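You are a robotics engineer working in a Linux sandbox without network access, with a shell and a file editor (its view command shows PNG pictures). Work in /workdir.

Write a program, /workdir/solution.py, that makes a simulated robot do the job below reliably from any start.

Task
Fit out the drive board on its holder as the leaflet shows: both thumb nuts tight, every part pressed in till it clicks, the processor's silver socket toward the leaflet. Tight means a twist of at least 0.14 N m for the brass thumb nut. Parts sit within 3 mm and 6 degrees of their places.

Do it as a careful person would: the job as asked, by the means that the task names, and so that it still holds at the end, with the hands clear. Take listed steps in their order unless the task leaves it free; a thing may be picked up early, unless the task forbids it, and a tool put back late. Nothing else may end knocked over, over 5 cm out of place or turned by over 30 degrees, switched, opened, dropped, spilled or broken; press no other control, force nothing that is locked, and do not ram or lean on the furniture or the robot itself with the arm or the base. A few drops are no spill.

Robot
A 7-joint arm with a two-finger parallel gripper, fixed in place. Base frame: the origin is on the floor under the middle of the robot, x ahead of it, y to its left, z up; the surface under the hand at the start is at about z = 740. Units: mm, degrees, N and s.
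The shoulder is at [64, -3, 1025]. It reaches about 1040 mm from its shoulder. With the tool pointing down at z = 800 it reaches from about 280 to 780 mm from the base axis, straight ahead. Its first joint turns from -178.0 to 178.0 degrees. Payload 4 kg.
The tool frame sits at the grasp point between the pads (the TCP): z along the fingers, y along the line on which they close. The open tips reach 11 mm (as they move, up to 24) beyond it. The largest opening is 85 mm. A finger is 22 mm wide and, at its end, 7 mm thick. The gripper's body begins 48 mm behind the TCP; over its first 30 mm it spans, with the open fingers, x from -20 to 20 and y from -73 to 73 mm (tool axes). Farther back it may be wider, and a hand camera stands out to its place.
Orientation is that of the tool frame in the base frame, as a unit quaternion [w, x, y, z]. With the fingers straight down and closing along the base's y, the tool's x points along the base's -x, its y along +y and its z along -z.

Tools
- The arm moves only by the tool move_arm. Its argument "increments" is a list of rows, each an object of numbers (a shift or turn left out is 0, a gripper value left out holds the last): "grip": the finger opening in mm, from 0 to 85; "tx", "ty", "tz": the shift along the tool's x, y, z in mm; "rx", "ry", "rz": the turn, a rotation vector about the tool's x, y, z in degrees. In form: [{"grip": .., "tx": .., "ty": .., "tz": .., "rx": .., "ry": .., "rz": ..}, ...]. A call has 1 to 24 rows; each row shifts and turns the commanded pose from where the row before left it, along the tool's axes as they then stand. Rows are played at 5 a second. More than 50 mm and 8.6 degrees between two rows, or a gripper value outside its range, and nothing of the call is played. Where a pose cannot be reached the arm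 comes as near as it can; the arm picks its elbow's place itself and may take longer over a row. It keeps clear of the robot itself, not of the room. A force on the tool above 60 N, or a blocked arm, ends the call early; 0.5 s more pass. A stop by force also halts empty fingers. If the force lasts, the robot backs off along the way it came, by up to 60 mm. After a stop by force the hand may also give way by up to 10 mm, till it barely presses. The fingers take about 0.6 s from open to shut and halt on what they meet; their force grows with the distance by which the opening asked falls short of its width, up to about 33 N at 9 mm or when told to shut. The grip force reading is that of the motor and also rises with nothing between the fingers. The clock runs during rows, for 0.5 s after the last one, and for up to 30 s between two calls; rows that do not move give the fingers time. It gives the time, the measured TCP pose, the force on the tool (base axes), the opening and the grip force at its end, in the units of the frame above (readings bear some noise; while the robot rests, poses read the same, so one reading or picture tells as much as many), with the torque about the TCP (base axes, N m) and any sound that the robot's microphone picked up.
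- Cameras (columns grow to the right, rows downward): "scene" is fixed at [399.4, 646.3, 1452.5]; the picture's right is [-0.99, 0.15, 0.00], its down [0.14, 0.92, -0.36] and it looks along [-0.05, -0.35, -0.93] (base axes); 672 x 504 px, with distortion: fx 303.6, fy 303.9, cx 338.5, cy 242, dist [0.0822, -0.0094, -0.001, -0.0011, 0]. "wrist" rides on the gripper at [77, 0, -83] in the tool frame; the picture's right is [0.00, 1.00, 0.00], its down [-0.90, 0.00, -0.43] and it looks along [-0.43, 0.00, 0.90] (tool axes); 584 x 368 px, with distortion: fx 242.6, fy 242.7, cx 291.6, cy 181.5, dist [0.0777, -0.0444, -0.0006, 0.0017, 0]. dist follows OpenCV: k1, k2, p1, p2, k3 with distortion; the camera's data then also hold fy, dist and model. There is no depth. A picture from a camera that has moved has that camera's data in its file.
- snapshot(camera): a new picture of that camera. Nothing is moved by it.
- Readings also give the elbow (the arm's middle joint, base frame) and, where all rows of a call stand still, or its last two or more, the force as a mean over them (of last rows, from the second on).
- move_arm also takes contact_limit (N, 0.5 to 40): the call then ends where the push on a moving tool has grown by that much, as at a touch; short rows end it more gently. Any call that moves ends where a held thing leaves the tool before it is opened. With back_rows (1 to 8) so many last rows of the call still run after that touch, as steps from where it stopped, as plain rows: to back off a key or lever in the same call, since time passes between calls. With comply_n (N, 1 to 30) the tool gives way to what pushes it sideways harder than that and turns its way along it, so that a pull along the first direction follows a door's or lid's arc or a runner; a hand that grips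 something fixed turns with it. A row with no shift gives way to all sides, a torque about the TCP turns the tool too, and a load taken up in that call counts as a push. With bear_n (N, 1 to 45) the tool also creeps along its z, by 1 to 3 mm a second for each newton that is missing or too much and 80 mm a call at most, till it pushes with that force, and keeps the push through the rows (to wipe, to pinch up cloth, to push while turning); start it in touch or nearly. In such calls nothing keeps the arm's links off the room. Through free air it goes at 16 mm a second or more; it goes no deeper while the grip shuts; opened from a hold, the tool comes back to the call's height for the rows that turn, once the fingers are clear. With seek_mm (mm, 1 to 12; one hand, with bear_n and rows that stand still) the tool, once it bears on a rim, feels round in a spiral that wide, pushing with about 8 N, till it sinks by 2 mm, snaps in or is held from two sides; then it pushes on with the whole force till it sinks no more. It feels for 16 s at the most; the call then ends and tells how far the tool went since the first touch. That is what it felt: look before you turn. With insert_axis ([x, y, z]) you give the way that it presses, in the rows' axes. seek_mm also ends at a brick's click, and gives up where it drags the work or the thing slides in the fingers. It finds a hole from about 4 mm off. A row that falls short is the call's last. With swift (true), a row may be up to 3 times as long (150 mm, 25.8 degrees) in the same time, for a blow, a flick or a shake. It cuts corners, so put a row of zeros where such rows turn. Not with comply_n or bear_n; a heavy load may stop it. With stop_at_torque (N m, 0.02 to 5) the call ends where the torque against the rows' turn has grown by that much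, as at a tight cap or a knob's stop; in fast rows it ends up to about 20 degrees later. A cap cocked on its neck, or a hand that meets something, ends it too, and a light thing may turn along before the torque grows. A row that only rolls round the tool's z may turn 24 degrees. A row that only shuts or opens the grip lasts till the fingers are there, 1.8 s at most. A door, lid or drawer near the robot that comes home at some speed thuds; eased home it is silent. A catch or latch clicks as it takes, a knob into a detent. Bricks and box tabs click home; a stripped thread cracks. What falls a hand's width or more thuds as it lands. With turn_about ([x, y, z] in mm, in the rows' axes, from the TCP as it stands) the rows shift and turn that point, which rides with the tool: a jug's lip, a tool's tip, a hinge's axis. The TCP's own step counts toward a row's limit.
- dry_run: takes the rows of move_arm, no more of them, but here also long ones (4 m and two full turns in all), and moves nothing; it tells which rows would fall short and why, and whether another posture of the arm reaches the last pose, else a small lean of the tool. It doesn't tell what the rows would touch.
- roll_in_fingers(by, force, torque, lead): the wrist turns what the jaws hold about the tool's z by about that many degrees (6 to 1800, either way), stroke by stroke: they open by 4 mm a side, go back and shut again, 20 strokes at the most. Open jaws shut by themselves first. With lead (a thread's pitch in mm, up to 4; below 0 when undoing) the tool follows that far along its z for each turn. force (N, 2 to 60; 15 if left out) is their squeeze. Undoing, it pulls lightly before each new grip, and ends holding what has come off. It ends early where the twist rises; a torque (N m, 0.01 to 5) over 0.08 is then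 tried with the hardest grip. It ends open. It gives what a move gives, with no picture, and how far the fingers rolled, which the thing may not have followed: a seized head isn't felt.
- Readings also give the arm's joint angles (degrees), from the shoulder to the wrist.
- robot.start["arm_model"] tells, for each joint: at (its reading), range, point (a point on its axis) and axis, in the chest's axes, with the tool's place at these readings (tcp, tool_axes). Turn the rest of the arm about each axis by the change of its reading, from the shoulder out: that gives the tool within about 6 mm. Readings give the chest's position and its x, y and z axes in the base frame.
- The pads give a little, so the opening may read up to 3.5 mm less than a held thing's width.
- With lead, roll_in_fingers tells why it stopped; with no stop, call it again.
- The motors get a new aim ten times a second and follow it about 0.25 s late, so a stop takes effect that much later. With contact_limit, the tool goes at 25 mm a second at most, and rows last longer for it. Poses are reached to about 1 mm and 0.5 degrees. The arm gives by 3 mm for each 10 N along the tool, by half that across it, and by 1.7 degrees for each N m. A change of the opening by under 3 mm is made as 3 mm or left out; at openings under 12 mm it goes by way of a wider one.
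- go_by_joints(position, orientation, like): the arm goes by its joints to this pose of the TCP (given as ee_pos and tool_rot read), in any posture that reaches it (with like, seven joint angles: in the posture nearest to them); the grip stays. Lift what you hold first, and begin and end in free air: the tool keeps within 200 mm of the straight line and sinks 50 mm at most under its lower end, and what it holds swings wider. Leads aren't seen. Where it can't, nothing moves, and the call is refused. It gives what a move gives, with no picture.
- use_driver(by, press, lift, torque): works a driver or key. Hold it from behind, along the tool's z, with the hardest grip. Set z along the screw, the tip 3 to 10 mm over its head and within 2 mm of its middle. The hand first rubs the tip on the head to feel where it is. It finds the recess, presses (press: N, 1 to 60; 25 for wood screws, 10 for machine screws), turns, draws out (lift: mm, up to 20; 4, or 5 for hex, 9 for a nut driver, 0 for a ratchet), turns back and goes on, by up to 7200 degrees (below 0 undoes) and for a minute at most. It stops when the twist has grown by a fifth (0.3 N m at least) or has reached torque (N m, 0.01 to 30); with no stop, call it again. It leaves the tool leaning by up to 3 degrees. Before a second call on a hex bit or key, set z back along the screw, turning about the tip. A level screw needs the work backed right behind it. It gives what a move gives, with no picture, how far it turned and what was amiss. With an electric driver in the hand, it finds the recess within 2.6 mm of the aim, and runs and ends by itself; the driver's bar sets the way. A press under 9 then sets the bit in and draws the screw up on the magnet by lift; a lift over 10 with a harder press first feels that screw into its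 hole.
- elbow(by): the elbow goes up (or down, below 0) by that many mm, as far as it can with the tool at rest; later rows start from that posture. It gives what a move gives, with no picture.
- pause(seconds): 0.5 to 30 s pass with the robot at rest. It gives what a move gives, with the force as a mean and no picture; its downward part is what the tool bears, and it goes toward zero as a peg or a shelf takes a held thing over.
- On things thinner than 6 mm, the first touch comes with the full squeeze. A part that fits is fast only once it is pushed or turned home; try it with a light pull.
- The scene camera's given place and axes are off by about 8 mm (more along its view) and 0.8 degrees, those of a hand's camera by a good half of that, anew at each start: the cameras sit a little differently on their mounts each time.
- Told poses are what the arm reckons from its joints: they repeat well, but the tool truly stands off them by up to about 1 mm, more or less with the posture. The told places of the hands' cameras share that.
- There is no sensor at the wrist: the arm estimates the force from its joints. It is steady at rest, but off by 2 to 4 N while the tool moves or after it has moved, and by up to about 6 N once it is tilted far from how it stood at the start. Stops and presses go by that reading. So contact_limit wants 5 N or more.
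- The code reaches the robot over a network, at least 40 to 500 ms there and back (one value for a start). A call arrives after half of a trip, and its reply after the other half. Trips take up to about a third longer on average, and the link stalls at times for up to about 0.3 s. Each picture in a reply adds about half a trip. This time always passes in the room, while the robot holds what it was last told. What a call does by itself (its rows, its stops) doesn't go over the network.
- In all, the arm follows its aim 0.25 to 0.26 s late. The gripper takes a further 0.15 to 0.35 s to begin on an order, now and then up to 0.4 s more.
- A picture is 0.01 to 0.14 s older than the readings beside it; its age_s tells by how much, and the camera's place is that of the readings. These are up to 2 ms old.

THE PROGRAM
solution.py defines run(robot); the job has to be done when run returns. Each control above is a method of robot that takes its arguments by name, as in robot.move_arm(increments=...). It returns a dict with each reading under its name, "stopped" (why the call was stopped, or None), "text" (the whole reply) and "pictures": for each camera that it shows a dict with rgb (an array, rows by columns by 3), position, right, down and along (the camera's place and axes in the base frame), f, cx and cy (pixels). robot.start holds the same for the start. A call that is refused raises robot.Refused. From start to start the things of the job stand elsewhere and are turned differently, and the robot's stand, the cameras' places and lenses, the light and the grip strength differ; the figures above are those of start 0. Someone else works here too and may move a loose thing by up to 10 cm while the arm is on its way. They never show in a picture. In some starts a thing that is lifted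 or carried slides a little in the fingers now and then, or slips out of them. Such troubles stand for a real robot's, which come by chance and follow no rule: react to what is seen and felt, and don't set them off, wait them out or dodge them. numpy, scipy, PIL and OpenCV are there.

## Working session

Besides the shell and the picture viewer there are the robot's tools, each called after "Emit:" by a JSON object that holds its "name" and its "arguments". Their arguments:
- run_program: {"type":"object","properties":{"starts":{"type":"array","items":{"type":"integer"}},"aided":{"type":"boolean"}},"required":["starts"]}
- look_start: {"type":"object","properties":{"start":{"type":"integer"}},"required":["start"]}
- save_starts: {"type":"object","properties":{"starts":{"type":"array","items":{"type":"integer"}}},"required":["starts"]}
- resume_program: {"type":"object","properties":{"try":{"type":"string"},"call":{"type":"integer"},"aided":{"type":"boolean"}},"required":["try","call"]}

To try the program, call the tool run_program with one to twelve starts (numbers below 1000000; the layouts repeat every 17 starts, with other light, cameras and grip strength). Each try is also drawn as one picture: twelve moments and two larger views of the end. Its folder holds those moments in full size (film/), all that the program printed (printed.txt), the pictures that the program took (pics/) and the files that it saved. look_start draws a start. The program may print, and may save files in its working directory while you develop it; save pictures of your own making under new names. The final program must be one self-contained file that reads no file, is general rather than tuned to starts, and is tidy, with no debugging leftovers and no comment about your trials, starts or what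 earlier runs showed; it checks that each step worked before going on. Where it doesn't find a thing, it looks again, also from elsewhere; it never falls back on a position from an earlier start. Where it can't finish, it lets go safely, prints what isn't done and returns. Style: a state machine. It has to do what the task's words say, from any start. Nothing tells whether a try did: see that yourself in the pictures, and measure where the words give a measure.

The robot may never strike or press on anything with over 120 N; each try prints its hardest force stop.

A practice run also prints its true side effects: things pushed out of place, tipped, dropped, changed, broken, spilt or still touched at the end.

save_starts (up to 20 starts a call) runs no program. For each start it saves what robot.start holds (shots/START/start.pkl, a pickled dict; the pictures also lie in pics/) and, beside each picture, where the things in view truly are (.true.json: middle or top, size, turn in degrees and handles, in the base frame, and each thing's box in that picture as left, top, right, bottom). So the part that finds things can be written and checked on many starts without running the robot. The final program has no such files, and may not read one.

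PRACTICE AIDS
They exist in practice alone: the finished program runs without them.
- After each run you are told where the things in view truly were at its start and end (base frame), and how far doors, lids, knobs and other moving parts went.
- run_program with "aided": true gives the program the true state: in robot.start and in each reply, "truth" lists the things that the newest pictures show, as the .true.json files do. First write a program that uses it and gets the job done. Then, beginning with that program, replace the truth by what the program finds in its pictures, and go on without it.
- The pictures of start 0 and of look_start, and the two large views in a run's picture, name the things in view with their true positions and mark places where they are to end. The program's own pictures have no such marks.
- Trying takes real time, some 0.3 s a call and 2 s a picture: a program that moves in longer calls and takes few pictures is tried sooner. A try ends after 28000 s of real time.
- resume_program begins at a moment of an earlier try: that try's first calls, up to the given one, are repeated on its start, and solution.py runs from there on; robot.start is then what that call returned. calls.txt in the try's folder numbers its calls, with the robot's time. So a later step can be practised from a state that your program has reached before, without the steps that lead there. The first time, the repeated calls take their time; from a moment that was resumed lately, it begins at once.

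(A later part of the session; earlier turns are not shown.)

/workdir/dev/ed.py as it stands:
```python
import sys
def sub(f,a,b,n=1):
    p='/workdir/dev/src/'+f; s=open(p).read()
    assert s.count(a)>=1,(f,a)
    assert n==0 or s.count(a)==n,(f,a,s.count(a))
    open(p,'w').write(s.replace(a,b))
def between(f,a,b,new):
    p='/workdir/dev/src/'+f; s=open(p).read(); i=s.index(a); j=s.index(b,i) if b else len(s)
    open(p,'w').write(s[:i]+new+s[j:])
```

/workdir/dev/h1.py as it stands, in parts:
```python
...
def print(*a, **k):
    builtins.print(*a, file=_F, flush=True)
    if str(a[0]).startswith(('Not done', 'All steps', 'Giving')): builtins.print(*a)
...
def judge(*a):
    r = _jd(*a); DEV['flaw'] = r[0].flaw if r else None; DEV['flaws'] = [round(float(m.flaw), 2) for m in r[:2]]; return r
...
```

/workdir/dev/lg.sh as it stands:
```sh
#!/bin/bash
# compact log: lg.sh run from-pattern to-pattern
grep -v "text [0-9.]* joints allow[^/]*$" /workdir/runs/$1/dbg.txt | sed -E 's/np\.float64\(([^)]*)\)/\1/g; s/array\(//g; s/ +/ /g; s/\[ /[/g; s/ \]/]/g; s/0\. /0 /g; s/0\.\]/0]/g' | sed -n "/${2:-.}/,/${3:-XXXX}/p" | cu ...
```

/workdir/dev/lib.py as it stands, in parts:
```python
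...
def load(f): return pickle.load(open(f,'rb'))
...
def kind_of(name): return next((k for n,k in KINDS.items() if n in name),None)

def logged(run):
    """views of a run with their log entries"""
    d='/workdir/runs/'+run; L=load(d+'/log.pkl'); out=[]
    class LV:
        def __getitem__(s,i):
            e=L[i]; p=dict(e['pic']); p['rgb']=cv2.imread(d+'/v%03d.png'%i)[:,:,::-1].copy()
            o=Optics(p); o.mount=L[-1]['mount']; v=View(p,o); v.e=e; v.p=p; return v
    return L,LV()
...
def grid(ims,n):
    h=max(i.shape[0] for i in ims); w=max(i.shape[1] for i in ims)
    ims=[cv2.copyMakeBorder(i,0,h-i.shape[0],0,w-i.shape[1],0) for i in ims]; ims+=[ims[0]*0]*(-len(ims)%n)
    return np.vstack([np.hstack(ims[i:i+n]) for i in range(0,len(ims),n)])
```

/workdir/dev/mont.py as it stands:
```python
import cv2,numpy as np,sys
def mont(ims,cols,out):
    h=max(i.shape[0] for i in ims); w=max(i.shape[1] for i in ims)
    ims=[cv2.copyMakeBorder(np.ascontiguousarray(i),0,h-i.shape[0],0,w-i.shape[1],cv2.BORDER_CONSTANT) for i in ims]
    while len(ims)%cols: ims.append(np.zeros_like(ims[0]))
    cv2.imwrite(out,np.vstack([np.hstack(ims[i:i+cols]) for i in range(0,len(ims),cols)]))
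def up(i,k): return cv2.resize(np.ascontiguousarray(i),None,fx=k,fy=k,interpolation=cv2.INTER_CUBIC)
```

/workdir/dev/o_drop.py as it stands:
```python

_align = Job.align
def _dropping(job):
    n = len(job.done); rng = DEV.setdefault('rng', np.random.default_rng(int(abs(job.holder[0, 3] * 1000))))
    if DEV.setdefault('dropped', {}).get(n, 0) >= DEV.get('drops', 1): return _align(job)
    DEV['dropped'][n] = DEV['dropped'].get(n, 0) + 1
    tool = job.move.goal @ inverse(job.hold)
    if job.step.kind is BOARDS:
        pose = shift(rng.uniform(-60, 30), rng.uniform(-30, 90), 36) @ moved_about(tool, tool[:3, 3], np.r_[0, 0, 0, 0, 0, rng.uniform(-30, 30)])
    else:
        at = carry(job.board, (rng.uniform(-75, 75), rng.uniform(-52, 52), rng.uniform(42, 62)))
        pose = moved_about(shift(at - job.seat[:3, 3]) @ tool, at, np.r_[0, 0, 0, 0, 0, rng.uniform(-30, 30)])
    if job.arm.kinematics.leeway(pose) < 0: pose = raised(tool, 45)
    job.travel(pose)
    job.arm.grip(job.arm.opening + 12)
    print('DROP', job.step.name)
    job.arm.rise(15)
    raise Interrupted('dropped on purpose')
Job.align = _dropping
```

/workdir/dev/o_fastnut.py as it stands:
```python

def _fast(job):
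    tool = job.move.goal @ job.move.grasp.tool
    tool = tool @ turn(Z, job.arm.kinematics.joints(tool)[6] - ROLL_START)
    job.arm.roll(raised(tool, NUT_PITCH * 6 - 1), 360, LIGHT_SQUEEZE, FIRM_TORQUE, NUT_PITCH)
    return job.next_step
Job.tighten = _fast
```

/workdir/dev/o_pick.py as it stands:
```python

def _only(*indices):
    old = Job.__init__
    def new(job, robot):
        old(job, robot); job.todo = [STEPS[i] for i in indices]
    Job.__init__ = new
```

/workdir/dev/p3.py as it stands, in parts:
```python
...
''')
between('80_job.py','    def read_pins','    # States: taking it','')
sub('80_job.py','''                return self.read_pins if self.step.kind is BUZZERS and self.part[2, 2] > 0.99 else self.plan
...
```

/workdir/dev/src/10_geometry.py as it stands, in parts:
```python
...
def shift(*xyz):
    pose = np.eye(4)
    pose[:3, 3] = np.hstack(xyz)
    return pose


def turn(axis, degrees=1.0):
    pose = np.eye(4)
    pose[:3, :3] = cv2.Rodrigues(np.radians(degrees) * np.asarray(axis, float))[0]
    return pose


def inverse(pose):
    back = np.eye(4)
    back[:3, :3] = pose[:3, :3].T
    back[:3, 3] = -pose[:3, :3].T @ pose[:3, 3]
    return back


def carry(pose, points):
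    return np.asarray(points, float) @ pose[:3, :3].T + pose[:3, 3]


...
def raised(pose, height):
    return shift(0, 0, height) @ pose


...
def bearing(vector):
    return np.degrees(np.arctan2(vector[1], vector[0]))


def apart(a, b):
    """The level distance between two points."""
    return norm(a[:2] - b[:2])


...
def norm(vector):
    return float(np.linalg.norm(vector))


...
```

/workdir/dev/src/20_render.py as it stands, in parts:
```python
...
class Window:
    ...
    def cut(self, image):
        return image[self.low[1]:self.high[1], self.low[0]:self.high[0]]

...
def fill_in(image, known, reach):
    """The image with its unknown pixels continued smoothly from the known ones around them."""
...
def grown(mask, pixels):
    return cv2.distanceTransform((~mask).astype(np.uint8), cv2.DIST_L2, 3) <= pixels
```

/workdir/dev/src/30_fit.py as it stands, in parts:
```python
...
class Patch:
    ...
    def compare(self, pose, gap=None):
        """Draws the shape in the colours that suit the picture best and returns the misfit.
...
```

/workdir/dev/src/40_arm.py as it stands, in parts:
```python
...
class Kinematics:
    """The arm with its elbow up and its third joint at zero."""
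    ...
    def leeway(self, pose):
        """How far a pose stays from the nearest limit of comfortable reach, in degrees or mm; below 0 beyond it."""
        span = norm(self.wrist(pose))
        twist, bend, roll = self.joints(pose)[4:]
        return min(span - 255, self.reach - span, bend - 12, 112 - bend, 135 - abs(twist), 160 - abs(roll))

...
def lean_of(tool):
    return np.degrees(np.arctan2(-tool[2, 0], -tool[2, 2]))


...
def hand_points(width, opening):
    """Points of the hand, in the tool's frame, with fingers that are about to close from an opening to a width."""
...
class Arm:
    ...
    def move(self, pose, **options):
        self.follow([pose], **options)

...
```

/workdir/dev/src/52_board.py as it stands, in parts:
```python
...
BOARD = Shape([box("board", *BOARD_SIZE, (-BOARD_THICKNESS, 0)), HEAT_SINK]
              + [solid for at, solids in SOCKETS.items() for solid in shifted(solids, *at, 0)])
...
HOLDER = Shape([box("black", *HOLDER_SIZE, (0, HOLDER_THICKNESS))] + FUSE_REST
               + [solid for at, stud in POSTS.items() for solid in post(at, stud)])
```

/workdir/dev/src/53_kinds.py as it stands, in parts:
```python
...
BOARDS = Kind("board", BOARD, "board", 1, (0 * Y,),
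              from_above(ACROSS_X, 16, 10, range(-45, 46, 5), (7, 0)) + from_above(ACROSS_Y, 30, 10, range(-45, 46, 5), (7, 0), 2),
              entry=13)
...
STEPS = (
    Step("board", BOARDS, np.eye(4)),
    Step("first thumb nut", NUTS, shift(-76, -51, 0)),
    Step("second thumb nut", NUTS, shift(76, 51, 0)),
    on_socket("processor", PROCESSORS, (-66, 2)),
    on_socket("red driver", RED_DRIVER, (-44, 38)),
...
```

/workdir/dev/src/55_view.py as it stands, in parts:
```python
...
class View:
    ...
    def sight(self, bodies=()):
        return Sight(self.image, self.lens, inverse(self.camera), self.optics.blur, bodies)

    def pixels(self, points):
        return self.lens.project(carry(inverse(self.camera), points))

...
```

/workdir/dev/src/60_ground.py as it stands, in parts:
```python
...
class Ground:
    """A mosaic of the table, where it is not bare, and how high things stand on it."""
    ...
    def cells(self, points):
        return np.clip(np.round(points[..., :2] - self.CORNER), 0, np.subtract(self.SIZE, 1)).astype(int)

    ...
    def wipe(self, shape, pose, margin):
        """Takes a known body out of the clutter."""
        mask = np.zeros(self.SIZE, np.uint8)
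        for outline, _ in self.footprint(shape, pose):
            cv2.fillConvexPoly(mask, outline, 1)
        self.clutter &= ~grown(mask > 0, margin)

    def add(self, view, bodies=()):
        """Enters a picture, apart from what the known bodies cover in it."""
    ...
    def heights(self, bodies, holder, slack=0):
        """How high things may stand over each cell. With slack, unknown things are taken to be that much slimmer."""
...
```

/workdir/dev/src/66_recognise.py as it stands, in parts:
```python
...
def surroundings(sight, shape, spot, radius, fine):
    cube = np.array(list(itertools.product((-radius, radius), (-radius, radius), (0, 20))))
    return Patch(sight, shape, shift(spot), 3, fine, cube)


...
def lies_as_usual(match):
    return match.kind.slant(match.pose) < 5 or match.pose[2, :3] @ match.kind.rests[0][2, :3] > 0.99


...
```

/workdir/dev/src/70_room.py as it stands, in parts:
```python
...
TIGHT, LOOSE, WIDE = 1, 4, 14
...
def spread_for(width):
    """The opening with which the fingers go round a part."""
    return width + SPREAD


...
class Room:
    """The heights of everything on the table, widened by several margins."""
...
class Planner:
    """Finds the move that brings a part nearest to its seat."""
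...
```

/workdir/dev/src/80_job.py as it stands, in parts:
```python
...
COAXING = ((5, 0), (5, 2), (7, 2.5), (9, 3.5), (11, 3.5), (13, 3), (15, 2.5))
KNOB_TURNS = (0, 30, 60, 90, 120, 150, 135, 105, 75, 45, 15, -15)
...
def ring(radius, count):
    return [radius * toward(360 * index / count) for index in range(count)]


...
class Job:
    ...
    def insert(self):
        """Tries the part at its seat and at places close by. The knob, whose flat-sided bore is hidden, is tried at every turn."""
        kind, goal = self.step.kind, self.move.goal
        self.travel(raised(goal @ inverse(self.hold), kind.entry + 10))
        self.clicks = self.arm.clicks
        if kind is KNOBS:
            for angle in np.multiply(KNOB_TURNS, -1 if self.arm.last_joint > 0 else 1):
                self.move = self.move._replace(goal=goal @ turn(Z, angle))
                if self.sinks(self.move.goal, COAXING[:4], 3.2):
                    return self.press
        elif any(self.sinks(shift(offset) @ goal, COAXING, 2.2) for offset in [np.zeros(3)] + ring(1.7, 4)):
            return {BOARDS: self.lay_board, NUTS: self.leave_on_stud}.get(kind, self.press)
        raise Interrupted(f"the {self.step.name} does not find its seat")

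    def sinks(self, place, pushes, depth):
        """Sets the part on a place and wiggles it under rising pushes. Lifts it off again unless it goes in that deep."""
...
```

```bash
cd /workdir/dev; cat > e1.py <<'E'
from ed import *
J='80_job.py'
sub(J, '''        """Tries the part at its seat and at places close by. The knob, whose flat-sided bore is hidden, is tried at every turn."""''',
'''        """Tries the part at its seat and at places close by. The knob, whose bore is hidden, is also tried at other turns."""''')
sub(J, '''            for angle in np.multiply(KNOB_TURNS, -1 if self.arm.last_joint > 0 else 1):
                self.move = self.move._replace(goal=goal @ turn(Z, angle))
                if self.sinks(self.move.goal, COAXING[:4], 3.2):''', '''            sense = -1 if self.arm.last_joint > 0 else 1
            for angle, offset in zip(KNOB_TURNS, [np.zeros(3)] * 6 + ring(1, 6)):
                self.move = self.move._replace(goal=goal @ turn(Z, sense * angle))
                if self.sinks(shift(offset) @ self.move.goal, COAXING[:4], 3.2):''')
E
python3 e1.py; echo "_only(0, 1, 8, 7)" > o_x.py; ./build.sh h1.py o_goon.py o_pick.py o_drop.py o_fastnut.py o_x.py; tail -1 mk_rec.log
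```

```text
/workdir/runs/039_start57 225
```

Emit:
{"name": "run_program", "arguments": {"starts": [51,53,58], "aided": true}}

```text
start 51: the program ran to its end; ended at 832 s after 369 calls; force stops 0; side effects: none; picture: runs/045_start51/film.png
truly, at the start (base frame, mm): green drive board middle [566.0, 505.0, 754.0], turned -119.0 degrees; brass thumb nut middle [700.0, 376.0, 747.0], turned 135.0 degrees; brass thumb nut middle [422.0, 102.0, 747.0], turned -146.0 degrees; blue processor module middle [446.0, 322.0, 747.0], turned -7.0 degrees; red motor driver middle [600.0, -82.0, 747.0], turned 89.0 degrees; purple motor driver middle [343.0, 4.0, 747.0], turned 10.0 degrees; white motor driver middle [767.0, -50.0, 747.0], turned 148.0 degrees; orange relay middle [435.0, 178.0, 748.0], turned 92.0 degrees; round buzzer middle [645.0, 256.0, 749.0], turned 141.0 degrees; yellow fuse middle [604.0, 44.0, 742.0], turned 67.0 degrees; green terminal block middle [579.0, 333.0, 746.0], turned -114.0 degrees; green terminal block middle [521.0, 21.0, 746.0], turned 51.0 degrees; grey speed knob middle [639.0, -82.0, 748.0], turned 28.0 degrees; small gripper middle [515.0, -155.0, 801.0], turned -90.0 degrees; wooden gripper stand middle [515.0, -155.0, 786.0], turned -90.0 degrees; grey fuse stand middle [690.0, 120.0, 744.0], turned -90.0 degrees
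truly, at the end (base frame, mm): green drive board middle [569.0, 195.0, 772.0], turned -90.0 degrees; brass thumb nut middle [519.0, 271.0, 771.0], turned 101.0 degrees; brass thumb nut middle [422.0, 102.0, 747.0], turned -146.0 degrees; blue processor module middle [446.0, 322.0, 747.0], turned -7.0 degrees; red motor driver middle [600.0, -82.0, 747.0], turned 89.0 degrees; purple motor driver middle [343.0, 4.0, 747.0], turned 10.0 degrees; white motor driver middle [767.0, -50.0, 747.0], turned 148.0 degrees; orange relay middle [568.0, 152.0, 773.0], turned 89.0 degrees; round buzzer middle [546.0, 181.0, 769.0], turned -63.0 degrees; yellow fuse middle [604.0, 44.0, 742.0], turned 67.0 degrees; green terminal block middle [579.0, 333.0, 746.0], turned -114.0 degrees; green terminal block middle [521.0, 21.0, 746.0], turned 51.0 degrees; grey speed knob middle [639.0, -82.0, 748.0], turned 28.0 degrees; grey fuse stand middle [690.0, 120.0, 744.0], turned -90.0 degrees
truly, parts that move: flat brown box lid flap turns from 90 (shut) to 0 (open) degrees: 0 at the start, 0 to 0 on the way, 0 at the end
All steps are done.

start 53: the program ran to its end; ended at 623 s after 245 calls; force stops 0; side effects: none; picture: runs/045_start53/film.png
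truly, at the start (base frame, mm): green drive board middle [533.0, 477.0, 754.0], turned 106.0 degrees; brass thumb nut middle [504.0, 206.0, 747.0], turned -150.0 degrees; brass thumb nut middle [647.0, 382.0, 747.0], turned -108.0 degrees; blue processor module middle [542.0, 44.0, 747.0], turned 89.0 degrees; red motor driver middle [715.0, 171.0, 747.0], turned 86.0 degrees; purple motor driver middle [749.0, 12.0, 747.0], turned -121.0 degrees; white motor driver middle [506.0, 282.0, 747.0], turned -129.0 degrees; orange relay middle [418.0, 16.0, 748.0], turned -49.0 degrees; round buzzer middle [390.0, 207.0, 749.0], turned -133.0 degrees; yellow fuse middle [607.0, -90.0, 742.0], turned 59.0 degrees; green terminal block middle [589.0, -35.0, 746.0], turned 101.0 degrees; green terminal block middle [762.0, 206.0, 746.0], turned 147.0 degrees; grey speed knob middle [796.0, 354.0, 748.0], turned -119.0 degrees
truly, at the end (base frame, mm): green drive board middle [607.0, 282.0, 775.0], turned -78.0 degrees; brass thumb nut middle [537.0, 337.0, 747.0], turned 152.0 degrees; brass thumb nut middle [810.0, 307.0, 750.0], turned -67.0 degrees; blue processor module middle [542.0, 44.0, 747.0], turned 89.0 degrees; red motor driver middle [715.0, 171.0, 747.0], turned 86.0 degrees; purple motor driver middle [749.0, 12.0, 747.0], turned -121.0 degrees; white motor driver middle [506.0, 282.0, 747.0], turned -129.0 degrees; orange relay middle [418.0, 16.0, 748.0], turned -49.0 degrees; round buzzer middle [390.0, 207.0, 749.0], turned -133.0 degrees; yellow fuse middle [607.0, -90.0, 742.0], turned 59.0 degrees; green terminal block middle [589.0, -35.0, 746.0], turned 101.0 degrees; green terminal block middle [762.0, 206.0, 746.0], turned 147.0 degrees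; grey speed knob middle [796.0, 354.0, 748.0], turned -119.0 degrees; grey fuse stand middle [740.0, 120.0, 744.0], turned -90.0 degrees; board leaflet middle [929.0, 195.0, 873.0], turned -90.0 degrees; servo controller middle [655.0, -155.0, 751.0], turned -90.0 degrees
truly, parts that move: flat brown box lid flap turns from 90 (shut) to 0 (open) degrees: 0 at the start, 0 to 0 on the way, 0 at the end
Giving up: there is no way to take the board
All steps are done.

start 58: the program ran to its end; ended at 1070 s after 496 calls; force stops 0; side effects: none; picture: runs/045_start58/film.png
truly, at the start (base frame, mm): green drive board middle [530.0, 345.0, 754.0], turned -40.0 degrees; brass thumb nut middle [672.0, 322.0, 747.0], turned -98.0 degrees; brass thumb nut middle [648.0, -93.0, 747.0], turned -34.0 degrees; blue processor module middle [476.0, -54.0, 747.0], turned -1.0 degrees; red motor driver middle [526.0, -50.0, 747.0], turned -11.0 degrees; purple motor driver middle [409.0, 90.0, 747.0], turned 67.0 degrees; white motor driver middle [359.0, -96.0, 747.0], turned -120.0 degrees; orange relay middle [677.0, 82.0, 748.0], turned -124.0 degrees; round buzzer middle [562.0, -190.0, 749.0], turned -167.0 degrees; yellow fuse middle [603.0, -173.0, 742.0], turned -145.0 degrees; green terminal block middle [741.0, -88.0, 746.0], turned 56.0 degrees; green terminal block middle [367.0, -26.0, 746.0], turned 51.0 degrees; grey speed knob middle [418.0, 142.0, 748.0], turned 65.0 degrees; grey fuse stand middle [690.0, 20.0, 744.0], turned -90.0 degrees
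truly, at the end (base frame, mm): green drive board middle [569.0, 95.0, 772.0], turned -90.0 degrees; brass thumb nut middle [672.0, 322.0, 747.0], turned -98.0 degrees; brass thumb nut middle [519.0, 171.0, 767.0], turned 54.0 degrees; blue processor module middle [476.0, -54.0, 747.0], turned -1.0 degrees; red motor driver middle [526.0, -50.0, 747.0], turned -11.0 degrees; purple motor driver middle [409.0, 90.0, 747.0], turned 67.0 degrees; white motor driver middle [359.0, -96.0, 747.0], turned -120.0 degrees; orange relay middle [568.0, 53.0, 773.0], turned 90.0 degrees; round buzzer middle [569.0, 125.0, 771.0], turned -89.0 degrees; yellow fuse middle [603.0, -173.0, 742.0], turned -145.0 degrees; green terminal block middle [741.0, -88.0, 746.0], turned 56.0 degrees; green terminal block middle [367.0, -26.0, 746.0], turned 51.0 degrees; grey speed knob middle [465.0, 206.0, 748.0], turned 70.0 degrees
truly, parts that move: flat brown box lid flap turns from 90 (shut) to 0 (open) degrees: 0 at the start, 0 to 0 on the way, 0 at the end; flat brown box right lid wing turns from 90 (shut) to 0 (open) degrees: 0 at the start, 0 to 0 on the way, 0 at the end; flat brown box lid turns from 90 (shut) to 0 (open) degrees: 0 at the start, 0 to 0 on the way, 0 at the end; flat brown box left lid wing turns from 90 (shut) to 0 (open) degrees: 0 at the start, 0 to 0 on the way, 0 at the end
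All steps are done.
```

```bash
cd /workdir/dev; cat > lg2.sh <<'E'
#!/bin/bash
W=${W:-140} /workdir/dev/lg.sh "$@" | grep -v "^ insert\|^ roll\|^ push\|slide\|^ gripped\|align share\|heard snap\|^ lay_board\|^ leave_on\|dropped on purpose\|recover\|^ table\|^ pins\|refit (\|^ holder\|survey board\|measure_holder"
E
chmod +x lg2.sh; for s in 51 53 58; do echo == $s; ./lg2.sh 045_start$s; done
```

```text
== 51
[118] plan board: FIT c6 w16 lean -1>-0 from [567.31 506.01] to [570.77 195.93]
DROP board
[149] plan board: FIT c7 w30 lean -8>-0 from [506.7 176.72] to [570.77 195.93]
Fitted: board
 v31 want thumb nut at [701.43 376.3]: ('thumb nut', 0.08, 'up', [0., 0., 1.])) 2 1.0s
[212] plan first thumb nut: put c-1 w20.7 lean -10>-10 from [701.22 376.34] to [660 360]
 v34 want thumb nut at [660.64 359.94]: ('thumb nut', 0.07, 'up', [0., 0., 1.])) 2 3.5s
[233] plan first thumb nut: FIT c-4 w21 lean -0>-0 from [660.39 360.14] to [519.31 271.92]
DROP first thumb nut
 v37 stray (0.29, [31.03, -28.44, 7.19]), 'tilt', 8, 'err [0.58 0.83 -0.78] yaw 152.0 tilt 11') 6s
 retrieval (7, 21.1, 'lean', 0, 'side', 0.0)
 took 21.2
 retrieved
 v40 want thumb nut at [440.24 236.75]: ('thumb nut', 0.09, 'up', [0., 0., 1.])) 2 4.0s
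[304] plan first thumb nut: FIT c-4 w21 lean -0>-0 from [440.17 236.9] to [519.31 271.92]
Fitted: first thumb nut
 v47 want relay at [433.37 176.2]: ('relay', 0.24, 'up', [-1., 0., 0])) 2 4.3s
[405] plan relay: put c9 w18.8 lean 44>-46 from [432.54 182.89] to [440 240]
 v50 want relay at [440.11 240.15]: ('relay', 0.12, 'up', [0., 0., 1.])) 2 3.7s
[437] plan relay: FIT c-2 w18.8 lean -0>-0 from [439.92 240.02] to [569.43 153.13]
DROP relay
 v53 stray (0.45, [117.4 , 47.63, -10.02]), 'tilt', 92, 'err [-3.82 1.82 1.16] yaw -37.0 tilt 90') 5s
 retrieval (11, 22.6, 'lean', 0, 'side', 0.0)
 took 15.7
 retrieved
 v56 want relay at [658.68 58.21]: ('relay', 0.15, 'up', [0., 1., 0])) 5 4.5s
[516] plan relay: put c5 w15.3 lean -0>-0 from [662.13 64.45] to [663.53 62.54]
 v59 want relay at [656.67 57.49]: ('relay', 0.18, 'up', [0., 1., 0])) 5 4.4s
[544] plan relay: put c7 w15.3 lean 44>-46 from [662.49 61.78] to [660 60]
 v62 want relay at [659.83 60.82]: ('relay', 0.13, 'up', [0., 0., 1.])) 2 2.9s
[581] plan relay: FIT c-2 w18.8 lean -0>-0 from [659.72 60.74] to [569.43 153.13]
Fitted: relay
 v69 want buzzer at [646.76 257.24]: ('buzzer', 0.07, 'up', [0., 0., 1.])) 2 2.2s
[662] plan buzzer: put c12 w16.8 lean 30>30 from [645.53 257.06] to [700 260]
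[702] plan buzzer: FIT c-1 w17 lean -0>0 from [700 260] to [569.91 225.22]
DROP buzzer
 v75 stray (0.73, [-62. , 74.62, -8.71]), 'tilt', 159, 'err [98.54 76.23 -16.9] yaw -63.0 tilt 180') 4s
 retrieval (4, 17.1, 'lean', 0, 'side', 0.0)
Interrupted: the fingers did not close on the buzzer
 v78 stray (0.73, [-61.72, 74.22, -8.34]), 'tilt', 162, 'err [98.14 75.95 -16.53] yaw -63.0 tilt 180') 4s
 retrieval (5, 17.3, 'lean', 0, 'side', 0.0)
Interrupted: the fingers did not close on the buzzer
 v81 stray (0.74, [-61.88, 74.41, -8.71]), 'tilt', 160, 'err [98.32 76.1 -16.91] yaw -63.0 tilt 180') 4s
 retrieval (4, 16.8, 'lean', 0, 'side', -0.0)
Interrupted: the fingers did not close on the buzzer
Fitted: buzzer
[828 v84] finish 
All steps are done.
end t 832.2 cpu 86
== 53
[126] plan board: FIT c7 w30 lean -0>-0 from [533.16 478.08] to [619.72 195.95]
DROP board
Giving up: there is no way to take the board
Fitted: board
 v28 want thumb nut at [646.95 382.91]: ('thumb nut', 0.09, 'up', [0., 0., 1.])) 2 3.8s
[189] plan first thumb nut: FIT c-7 w21 lean -0>0 from [646.83 382.96] to [525.66 333.65]
DROP first thumb nut
 v31 stray (0.8, [-85.31, 83.29, 10.04]), 'tilt', 20, 'err [33.55 160.61 -30.8] yaw 145.0 tilt 63') 5s
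 v37 want thumb nut at [506.88 284.13]: ('white driver', 0.38, 'up', [-0.97, 0 , -0.22])) 4 3.1s
 v38 want thumb nut at [504.21 206.01]: ('thumb nut', 0.24, 'up', [0., 0., 1.])) 2 3.6s
[267] plan first thumb nut: FIT c-7 w21 lean -0>0 from [504.05 206.56] to [525.66 333.65]
Interrupted: the jaws are shut, and hold nothing
 v42 stray (0.8, [-85.15, 83.08, 10.79]), 'tilt', 24, 'err [110.6 46.53 -2.02] yaw 152.0 tilt 0') 6s
 v48 want thumb nut at [390.35 208.52]: ('buzzer', 0.04, 'up', [0., 0., 1.])) 3 1.3s
 v49 want thumb nut at [714.64 169.7]: ('red driver', 0.38, 'up', [-0.97, 0 , -0.22])) 3 4.3s
 v50 want thumb nut at [535.69 44.49]: ('processor', 0.35, 'up', [0., 0., 1.])) 1 2.3s
 v51 want thumb nut at [416.92 17.35]: ('relay', 0.2, 'up', [-1., 0., 0])) 2 1.8s
 v52 want thumb nut at [549.69 44.48]: ('processor', 1.02, 'up', [0., 0., 1.])) 1 1.5s
 v53 want thumb nut at [639.15 359.54]: ('terminal block', 1.08, 'up', [0., -1., 0])) 1 2.7s
 v54 want thumb nut at [606.4 -90.33]: ('fuse', 0.21, 'up', [-1., 0., 0])) 1 1.1s
 v55 want thumb nut at [749.31 13.86]: ('purple driver', 0.35, 'up', [-0.97, 0 , -0.22])) 5 1.6s
 v68 want thumb nut at [506.49 284.08]: ('white driver', 0.38, 'up', [-0.97, 0 , -0.22])) 4 4.2s
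 v69 want thumb nut at [811.14 307.83]: ('thumb nut', 1.64, 'up', [0., 0., 1.])) 5 2.1s
 v70 want thumb nut at [714.88 170.13]: ('red driver', 0.41, 'up', [-0.97, 0 , -0.22])) 6 5.6s
 v71 want thumb nut at [606.06 -90.56]: ('fuse', 0.16, 'up', [-1., 0., 0])) 1 1.0s
 v72 want thumb nut at [749.73 13.67]: ('purple driver', 0.36, 'up', [-0.97, 0 , -0.22])) 5 1.4s
 v73 want thumb nut at [416.99 17.38]: ('relay', 0.2, 'up', [-1., 0., 0])) 2 2.0s
 v74 want thumb nut at [540.41 349.35]: ('terminal block', 1.2, 'up', [0., -1., 0])) 5 5.9s
 v75 want thumb nut at [390.14 208.81]: ('buzzer', 0.04, 'up', [0., 0., 1.])) 3 1.1s
 v85 want thumb nut at [714.81 169.86]: ('red driver', 0.38, 'up', [-0.97, 0 , -0.22])) 3 4.4s
 text 599.5 out of reach, approached as far as the arm can: row 6 (row 6: joint 1 at its end (1 is at the shoulder); short by 22.0 mm and 1.
Interrupted: a pose is out of reach
 text 602.3 out of reach, approached as far as the arm can: row 1 (row 1: joint 1 at its end (1 is at the shoulder); short by 10.0 mm and 0.
Interrupted: a pose is out of reach
Fitted: first thumb nut
 text 603.6 out of reach, approached as far as the arm can: row 1 (row 1: joint 1 at its end (1 is at the shoulder); short by 27.0 mm and 1.
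Interrupted: a pose is out of reach
 text 606.2 out of reach, approached as far as the arm can: row 1 (row 1: joint 1 at its end (1 is at the shoulder); short by 17.0 mm and 0.
Interrupted: a pose is out of reach
 text 609.0 out of reach, approached as far as the arm can: row 1 (row 1: joint 1 at its end (1 is at the shoulder); short by 19.0 mm and 0.
Interrupted: a pose is out of reach
 text 611.8 out of reach, approached as far as the arm can: row 1 (row 1: joint 1 at its end (1 is at the shoulder); short by 20.0 mm and 0.
Interrupted: a pose is out of reach
Fitted: relay
 text 613.1 out of reach, approached as far as the arm can: row 1 (row 1: joint 1 at its end (1 is at the shoulder); short by 27.0 mm and 1.
Interrupted: a pose is out of reach
 text 616.1 out of reach, approached as far as the arm can: row 1 (row 1: joint 1 at its end (1 is at the shoulder); short by 20.0 mm and 0.
Interrupted: a pose is out of reach
 text 619.0 out of reach, approached as far as the arm can: row 1 (row 1: joint 1 at its end (1 is at the shoulder); short by 20.0 mm and 0.
Interrupted: a pose is out of reach
 text 621.9 out of reach, approached as far as the arm can: row 1 (row 1: joint 1 at its end (1 is at the shoulder); short by 20.0 mm and 0.
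Interrupted: a pose is out of reach
Fitted: buzzer
[622 v86] finish 
 text 623.2 out of reach, approached as far as the arm can: row 1 (row 1: joint 1 at its end (1 is at the shoulder); short by 20.0 mm and 0.
Interrupted: a pose is out of reach
All steps are done.
end t 623.2 cpu 86
== 58
[113] plan board: FIT c5 w16 lean -1>-0 from [529.44 346.32] to [569.04 96.15]
DROP board
[141] plan board: FIT c5 w16 lean -6>-0 from [585.12 162.2] to [569.04 96.15]
Fitted: board
 v31 want thumb nut at [646.97 -92.82]: ('thumb nut', 0.14, 'up', [0., 0., 1.])) 2 0.8s
[190] plan first thumb nut: FIT c-4 w21 lean -0>-0 from [647.06 -92.53] to [517.4 171.56]
DROP first thumb nut
 v34 stray (0.55, [-75.53, -49.59, 0.68]), 'tilt', 9, 'err [-0.18 0.09 -6.37] yaw 99.0 tilt 180') 5s
 retrieval (3, 20.9, 'lean', 0, 'side', 0.0)
 took 21.2
 retrieved
 v37 want thumb nut at [479.04 240.63]: ('thumb nut', 0.43, 'up', [0., 0., 1.])) 2 3.8s
[256] plan first thumb nut: FIT c-4 w21 lean -0>-0 from [478.84 240.84] to [517.4 171.56]
Interrupted: the first thumb nut has slid in the fingers
 v41 want thumb nut at [479.7 240.7]: ('thumb nut', 0.51, 'up', [0., 0., 1.])) 2 4.1s
[286] plan first thumb nut: FIT c-4 w21 lean -0>-0 from [479.51 240.93] to [517.4 171.56]
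Interrupted: the first thumb nut has slid in the fingers
 v45 want thumb nut at [479.75 240.87]: ('thumb nut', 0.46, 'up', [0., 0., 1.])) 2 4.2s
[317] plan first thumb nut: FIT c-4 w21 lean -0>-0 from [479.54 241.05] to [517.4 171.56]
Fitted: first thumb nut
 v52 want relay at [677.24 84.66]: ('relay', 0.24, 'up', [-1., 0., 0])) 2 2.8s
[421] plan relay: put c6 w18.8 lean -0>-0 from [673.67 79.25] to [701.07 95.78]
 v55 want relay at [699.1 101.98]: ('relay', 0.25, 'up', [-1., 0., 0])) 2 4.1s
[458] plan relay: put c6 w18.8 lean -46>44 from [700.57 95.7] to [700 100]
 v58 want relay at [699.92 100.14]: ('relay', 0.25, 'up', [0., 0., 1.])) 2 4.4s
[486] plan relay: FIT c-2 w18.8 lean -0>-0 from [699.7 100.34] to [567.87 53.5]
DROP relay
 v61 stray (0.24, [57.76, 18.33, 7.7]), 'tilt', 89, 'err [-0.8 0.74 0.48] yaw 22.0 tilt 90') 6s
 retrieval (8, 18.9, 'lean', 0, 'side', 0.0)
 took 19.2
 retrieved
 v64 want relay at [600.91 -62.48]: ('relay', 0.23, 'up', [-1., 0., 0])) 2 3.2s
[562] plan relay: put c7 w18.8 lean -0>-0 from [599.76 -55.97] to [603.8 -57.88]
 v67 want relay at [597.42 -61.1]: ('relay', 0.2, 'up', [-1., 0., 0])) 2 3.0s
[591] plan relay: put c8 w18.8 lean 44>-46 from [603.14 -57.83] to [600 -60]
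 v70 want relay at [600.04 -59.79]: ('relay', 0.19, 'up', [0., 0., 1.])) 2 3.3s
[624] plan relay: FIT c-2 w18.8 lean -0>-0 from [600.17 -59.67] to [567.87 53.5]
Fitted: relay
 v78 want buzzer at [464.26 207.45]: ('knob', 0.03, 'up', [0., 0., 1.])) 2 2.4s
 v79 want buzzer at [561.6 -189.54]: ('buzzer', 0.03, 'up', [0., 0., 1.])) 2 0.9s
[734] plan buzzer: put c9 w16.8 lean 30>30 from [561.69 -189.45] to [540 -140]
[766] plan buzzer: FIT c-1 w17 lean -0>0 from [540 -140] to [568.5 125.61]
DROP buzzer
 v85 stray (0.65, [-12.91, 4.16, 8.97]), 'tilt', 178, 'err [-0.35 0.52 0.09] yaw -147.0 tilt 180') 4s
 retrieval (14, 17.4, 'lean', 0, 'side', 0.0)
 took 12.0
 retrieved
 v88 want buzzer at [700.16 120.07]: ('buzzer', 0.16, 'up', [-0., 0., -1.])) 2 2.1s
[849] plan buzzer: put c29 w16.8 lean -0>-0 from [700.12 120.06] to [700 120]
 v91 want buzzer at [699.64 119.97]: ('buzzer', 0.14, 'up', [-0., 0., -1.])) 2 2.3s
[884] plan buzzer: put c29 w16.8 lean -0>-0 from [699.45 119.98] to [700 120]
 v94 want buzzer at [700.01 119.39]: ('buzzer', 0.11, 'up', [-0., 0., -1.])) 2 2.4s
[919] plan buzzer: put c35 w16.8 lean 44>-46 from [699.95 119.53] to [660.93 237.14]
 v97 want buzzer at [659.16 241.86]: ('buzzer', 0.11, 'up', [-1., 0., 0])) 2 2.3s
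[957] plan buzzer: put c6 w16.8 lean -46>44 from [660.47 237.33] to [660 240]
 v100 want buzzer at [660.6 238.86]: ('buzzer', 0.03, 'up', [0., 0., 1.])) 2 2.2s
[989] plan buzzer: put c7 w16.8 lean 30>30 from [660.52 239.07] to [660 240]
[1022] plan buzzer: FIT c-1 w17 lean -0>0 from [660 240] to [568.5 125.61]
Fitted: buzzer
[1064 v107] finish 
All steps are done.
end t 1070.3 cpu 104
```

```bash
cd /workdir/dev; grep -n "" ../runs/045_start53/calls.txt | sed -n '1,3p;222,236p' | cut -c1-220; cat > t1.py <<'E'
from lib import *
L,V=logged('045_start53')
for i in range(76,86): print(i,L[i]['name'],L[i]['t'],V[i].hand[:3,3],round(bearing(V[i].hand[:3,0])),round(lean_of(V[i].hand)))
for i in (22,23,24,25,26,27): print(i,L[i]['name'],L[i]['t'],[(t['centre'],t['yaw'],t['tilt']) for t in L[i]['truth'] if 'drive board' in t['name']], L[i]['board'] is not None and carry(L[i]['board'],BOARD.middle))
L2,V2=logged('045_start58')
def crop(v,name,k=3,r=45):
    t=[t for t in v.e['truth'] if name in t['name']]; t=min(t,key=lambda t:norm(v.pixels(np.array(t['centre']))-(292,100)))
    u=v.pixels(np.array(t['centre'])).round().astype(int); im=cv2.copyMakeBorder(v.p['rgb'][:,:,::-1],r,r,r,r,0)[u[1]:u[1]+2*r,u[0]:u[0]+2*r]
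    return cv2.resize(im,None,fx=k,fy=k,interpolation=cv2.INTER_CUBIC)
ims=[crop(V2[i],'nut') for i in (31,37,38,39,40,41)]
cv2.imwrite('/tmp/a.png',np.vstack([grid(ims,6)[:,:1620],np.hstack([V[24].p['rgb'][:,:,::-1],V[25].p['rgb'][:,:,::-1],V[26].p['rgb'][:,:,::-1]])[:,:1620]]))
E
python3 t1.py
```

```text
1:1 7.1 s go_by_joints
2:2 9.3 s move_arm
3:3 9.7 s snapshot
222:222 581.2 s move_arm
223:223 581.7 s snapshot
224:224 585.7 s move_arm
225:225 586.2 s snapshot
226:226 591.5 s move_arm
227:227 592.0 s snapshot
228:228 599.5 s move_arm
229:229 601.1 s move_arm
230:230 602.3 s move_arm
231:231 603.6 s move_arm
232:232 605.0 s move_arm
233:233 606.2 s move_arm
234:234 607.8 s move_arm
235:235 609.0 s move_arm
236:236 610.6 s move_arm
76 look_over_table 547.6 [339.88 411.94 988.77] 56 -9
77 look_over_table 552.4 [522.36 184.89 988.88] 22 -9
78 look_over_table 557.3 [ 546.88 -105.6   988.66] -12 -9
79 look_over_table 562.1 [ 766.96 -127.04  989.52] -10 -9
80 look_over_table 566.6 [754.77 184.14 987.96] 15 -9
81 look_over_table 571.1 [611.81 459.55 988.42] 40 -9
82 look_over_table 575.2 [399.23 633.28 987.94] 62 -9
83 look_over_table 581.2 [241.44 211.18 988.4 ] 50 -9
84 look_over_table 585.7 [336.69 -26.38 988.06] -5 -9
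85 examine 591.5 [654.91 148.67 802.98] 14 -9
22 pick 131.7 [([533.0, 477.0, 754.0], 106.0, 0)] [533.16 478.07 753.71]
23 find_board 168.3 [([600.0, 278.0, 776.0], -71.0, 17)] False
24 find_board 171.6 [([600.0, 278.0, 776.0], -71.0, 17)] False
25 look_over_board 176.3 [([600.0, 278.0, 776.0], -71.0, 17)] [600.1  279.09 776.49]
26 look_over_board 180.7 [([600.0, 278.0, 776.0], -71.0, 17)] [600.1  279.09 776.49]
27 look_over_board 185.2 [([600.0, 278.0, 776.0], -71.0, 17)] [600.1  279.09 776.49]
```

View /tmp/a.png

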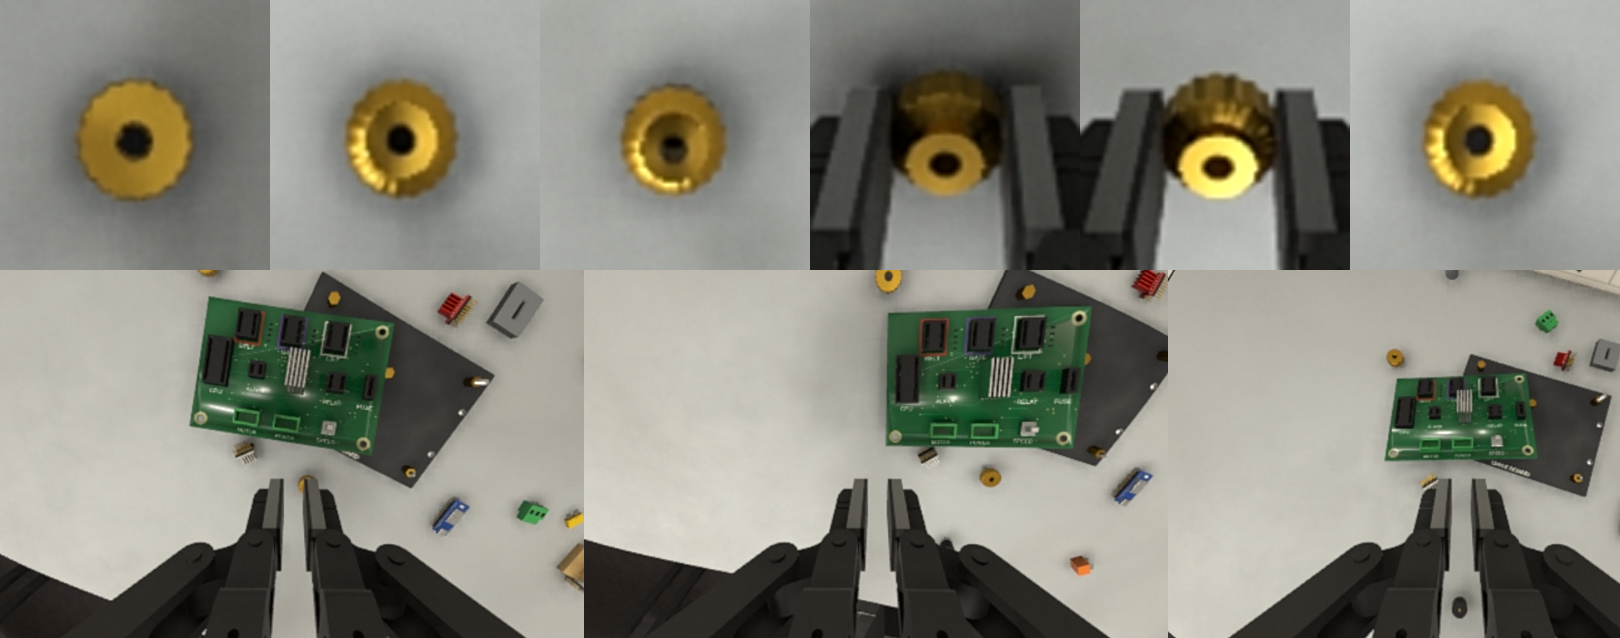

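```bash
cd /workdir/dev; cat >> lib.py <<'E'

def kin():
    return Kinematics(load(sorted(glob.glob('/workdir/shots/*/start.pkl'))[0]))
def ground_upto(L,V,n):
    g=Ground(); H=L[n]['holder']
    for i in range(n+1):
        e=L[i]
        if e['name'] in ('look_over_table','examine','leads','plan') or (e['name']=='measure_holder' and i<13):
            b=[(HOLDER,H)]+([(BOARD,e['board'])] if e['board'] is not None else [])
            g.add(V[i],b); g.wipe(HOLDER,H,4)
        if e['board'] is not None: g.wipe(BOARD,e['board'],6)
    return g
E
cat > t1.py <<'E'
from lib import *
L,V=logged('045_start53'); K=kin()
g=ground_upto(L,V,24); H=L[25]['holder']; B=L[25]['board']; g.wipe(BOARD,B,6); g.add(V[24],[(HOLDER,H),(BOARD,B)])
room=Room(K,g,g.heights([(HOLDER,H),(BOARD,B)],H))
print(B[:3,:3])
P=Planner(room,BOARDS,raised(H,19.6),H)
print(len(P.fits))
for gr,goal in P.fits[::4]:
    t=B@gr.tool; pts=hand_points(gr.width,spread_for(gr.width)); w=carry(t,pts); d=w[:,2]-room.maps[TIGHT][tuple(g.cells(w).T)]
    print(gr.width,round(lean_of(t)),round(t[2,1],2),round(K.leeway(t)),round(d.min(),1),carry(inverse(B),w[d.argmin()]).round())
E
python3 t1.py; tail -1 mk_rec.log
```

```text
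[[ 0.33  0.91  0.25]
 [-0.94  0.29  0.16]
 [ 0.08 -0.29  0.96]]
36
30 -45 0.29 -15 -21.5 [-1. 19. 10.]
30 -25 0.29 4 -21.6 [-3. 19. 10.]
30 -5 0.29 18 -21.7 [-4. 19. 10.]
30 15 0.29 23 -18.7 [12. 19. 12.]
30 35 0.29 23 -20.2 [15. 19. 10.]
30 -30 -0.29 23 -17.5 [12. 19. 13.]
30 -10 -0.29 22 -19.1 [12. 19. 11.]
30 10 -0.29 16 -21.7 [-4. 19. 10.]
30 30 -0.29 -1 -21.6 [-3. 19. 10.]
/workdir/runs/043_start60 473
```

```bash
cd /workdir/dev; cat > t2.py <<'E'
from lib import *
ALL={s.kind.name:s.kind for s in STEPS}
R=load('rec.pkl'); out=[]; cur=None
def local(view,bodies,spot,kind,pose):
    patch=surroundings(view.sight(bodies),kind.shape,spot,27,3)
    away=shift(spot+2000*X); patch.compare(away,0)
    busy=patch.window.cut(view.busy)&patch.open; bodies_=~patch.open
    patch.background=fill_in(patch.image,patch.open&~grown(busy,1.5),2.5)
    patch.compare(away); bare=np.log1p(patch.errors)
    patch.compare(pose); mis=np.log1p(patch.errors)
    cover=patch.cover>0.3
    near=grown(cover,3).ravel(); rim=grown(cover,6)&~grown(cover,3)&~grown(bodies_,2)
    return mis[near].sum()/(bare[near].sum()+1), busy[rim].mean() if rim.any() else 0
for r in R:
    if not r['poses']: continue
    if cur!=r['run']: L,V=logged(r['run']); cur=r['run']
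    v=V[r['i']]; e=v.e; kind=ALL[r['want']]; spot=r['spot']
    bodies=[(s,p) for s,p in ((HOLDER,e['holder']),(BOARD,e['board'])) if p is not None and apart(p[:3,3],spot)<190]
    M=judge([v],bodies,spot,[(kind,p) for p in r['poses']])
    if not M: continue
    m=min(M,key=lambda m:m.flaw*(1 if lies_as_usual(m) else 1.15))
    out.append(dict(r,flaw=m.flaw,pose=m.pose,loc=local(v,bodies,spot,kind,m.pose)))
pickle.dump(out,open('rec2.pkl','wb'))
E
python3 t2.py; cat > t3.py <<'E'
from lib import *
R=load('rec2.pkl')
for k in sorted({r['want'] for r in R}):
    T=[r for r in R if r['want']==k and r['true']]; F=[r for r in R if r['want']==k and not r['true']]
    f=lambda r:'%.2f/%.2f+%.2f'%(r['flaw'],*r['loc'])
    s=lambda r:sum(r['loc'])
    print(k,len(T),len(F),'TRUE',[f(r) for r in sorted(T,key=s)[-4:]]); print('     FALSE',[f(r)+' '+r['name'][:11] for r in sorted(F,key=s)[:6]])
E
python3 t3.py
```

```text
buzzer 27 42 TRUE ['0.09/0.08+0.00', '0.13/0.11+0.00', '0.98/0.13+0.05', '1.69/0.35+0.15']
     FALSE ['0.27/0.25+0.00 grey speed ', '0.28/0.26+0.00 grey speed ', '1.13/0.67+0.23 red motor d', '1.69/0.35+0.65 -', '1.01/0.73+0.30 brass thumb', '1.04/0.59+0.50 green termi']
fuse 25 0 TRUE ['0.21/0.19+0.01', '0.21/0.20+0.00', '0.22/0.21+0.00', '0.23/0.21+0.01']
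     FALSE []
knob 24 5 TRUE ['0.09/0.08+0.00', '0.10/0.09+0.02', '0.09/0.08+0.08', '0.07/0.05+0.14']
     FALSE ['0.18/0.18+0.00 round buzze', '0.18/0.18+0.00 round buzze', '0.20/0.20+0.00 round buzze', '0.23/0.22+0.00 round buzze', '0.23/0.23+0.00 round buzze']
processor 13 0 TRUE ['0.49/0.48+0.00', '0.45/0.43+0.07', '0.64/0.63+0.02', '0.65/0.65+0.02']
     FALSE []
purple driver 34 0 TRUE ['0.47/0.46+0.00', '0.46/0.46+0.00', '0.50/0.48+0.00', '0.49/0.48+0.10']
     FALSE []
red driver 35 0 TRUE ['0.39/0.38+0.01', '0.39/0.38+0.01', '0.42/0.40+0.00', '0.43/0.41+0.00']
     FALSE []
relay 29 0 TRUE ['0.26/0.25+0.00', '0.26/0.25+0.00', '0.28/0.28+0.00', '0.29/0.27+0.01']
     FALSE []
terminal block 80 0 TRUE ['0.32/0.32+0.00', '0.32/0.32+0.00', '0.35/0.33+0.00', '0.34/0.33+0.01']
     FALSE []
thumb nut 46 11 TRUE ['0.38/0.37+0.00', '0.38/0.38+0.00', '0.40/0.40+0.00', '0.37/0.24+0.23']
     FALSE ['0.30/0.29+0.00 yellow fuse', '0.37/0.23+0.12 orange rela', '0.36/0.34+0.01 yellow fuse', '0.50/0.49+0.01 yellow fuse', '0.64/0.49+0.21 red motor d', '0.67/0.57+0.22 red motor d']
white driver 34 68 TRUE ['0.54/0.53+0.10', '0.64/0.63+0.00', '0.57/0.55+0.09', '0.69/0.68+0.00']
     FALSE ['0.56/0.49+0.00 round buzze', '0.51/0.49+0.00 grey speed ', '0.52/0.49+0.00 grey speed ', '0.51/0.50+0.00 grey speed ', '0.52/0.51+0.00 grey speed ', '0.53/0.52+0.00 grey speed ']
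```

```bash
cd /workdir/dev; cat > t3.py <<'E'
from lib import *
R=load('rec2.pkl')
s=lambda r:sum(r['loc'])
f=lambda r:'%s %.2f/%.2f+%.2f %s %s v%d'%(r['want'],r['flaw'],*r['loc'],r['name'],r['run'],r['i'])
kit=lambda n: kind_of(n) is not None and 'camera' not in n and 'button' not in n
for r in sorted([r for r in R if not r['true'] and not kit(r['name'])],key=s)[:14]: print(f(r))
print([f(r) for r in R if r['true'] and r['flaw']>0.75])
E
python3 t3.py
```

```text
white driver 1.46/0.46+0.24 - 039_start64 v84
white driver 0.98/0.65+0.21 white camera 039_start64 v78
white driver 1.04/0.63+0.24 white camera 037_start2 v111
white driver 1.09/0.68+0.26 white camera 037_start2 v82
white driver 1.53/0.93+0.07 - 039_start59 v72
buzzer 1.69/0.35+0.65 - 042_start54 v118
white driver 1.63/0.48+0.57 - 039_start64 v89
white driver 1.69/0.61+0.48 - 037_start2 v84
white driver 1.62/0.64+0.45 - 037_start2 v118
buzzer 1.81/0.29+0.81 - 042_start54 v96
buzzer 1.78/0.35+0.76 - 042_start54 v120
buzzer 1.81/0.34+0.79 - 042_start54 v69
buzzer 1.75/0.44+0.71 - 037_start7 v96
white driver 1.72/0.45+0.72 - 039_start64 v81
['buzzer 1.69/0.35+0.15 round buzzer 037_start7 v89', 'buzzer 0.98/0.13+0.05 round buzzer 042_start54 v91']
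```

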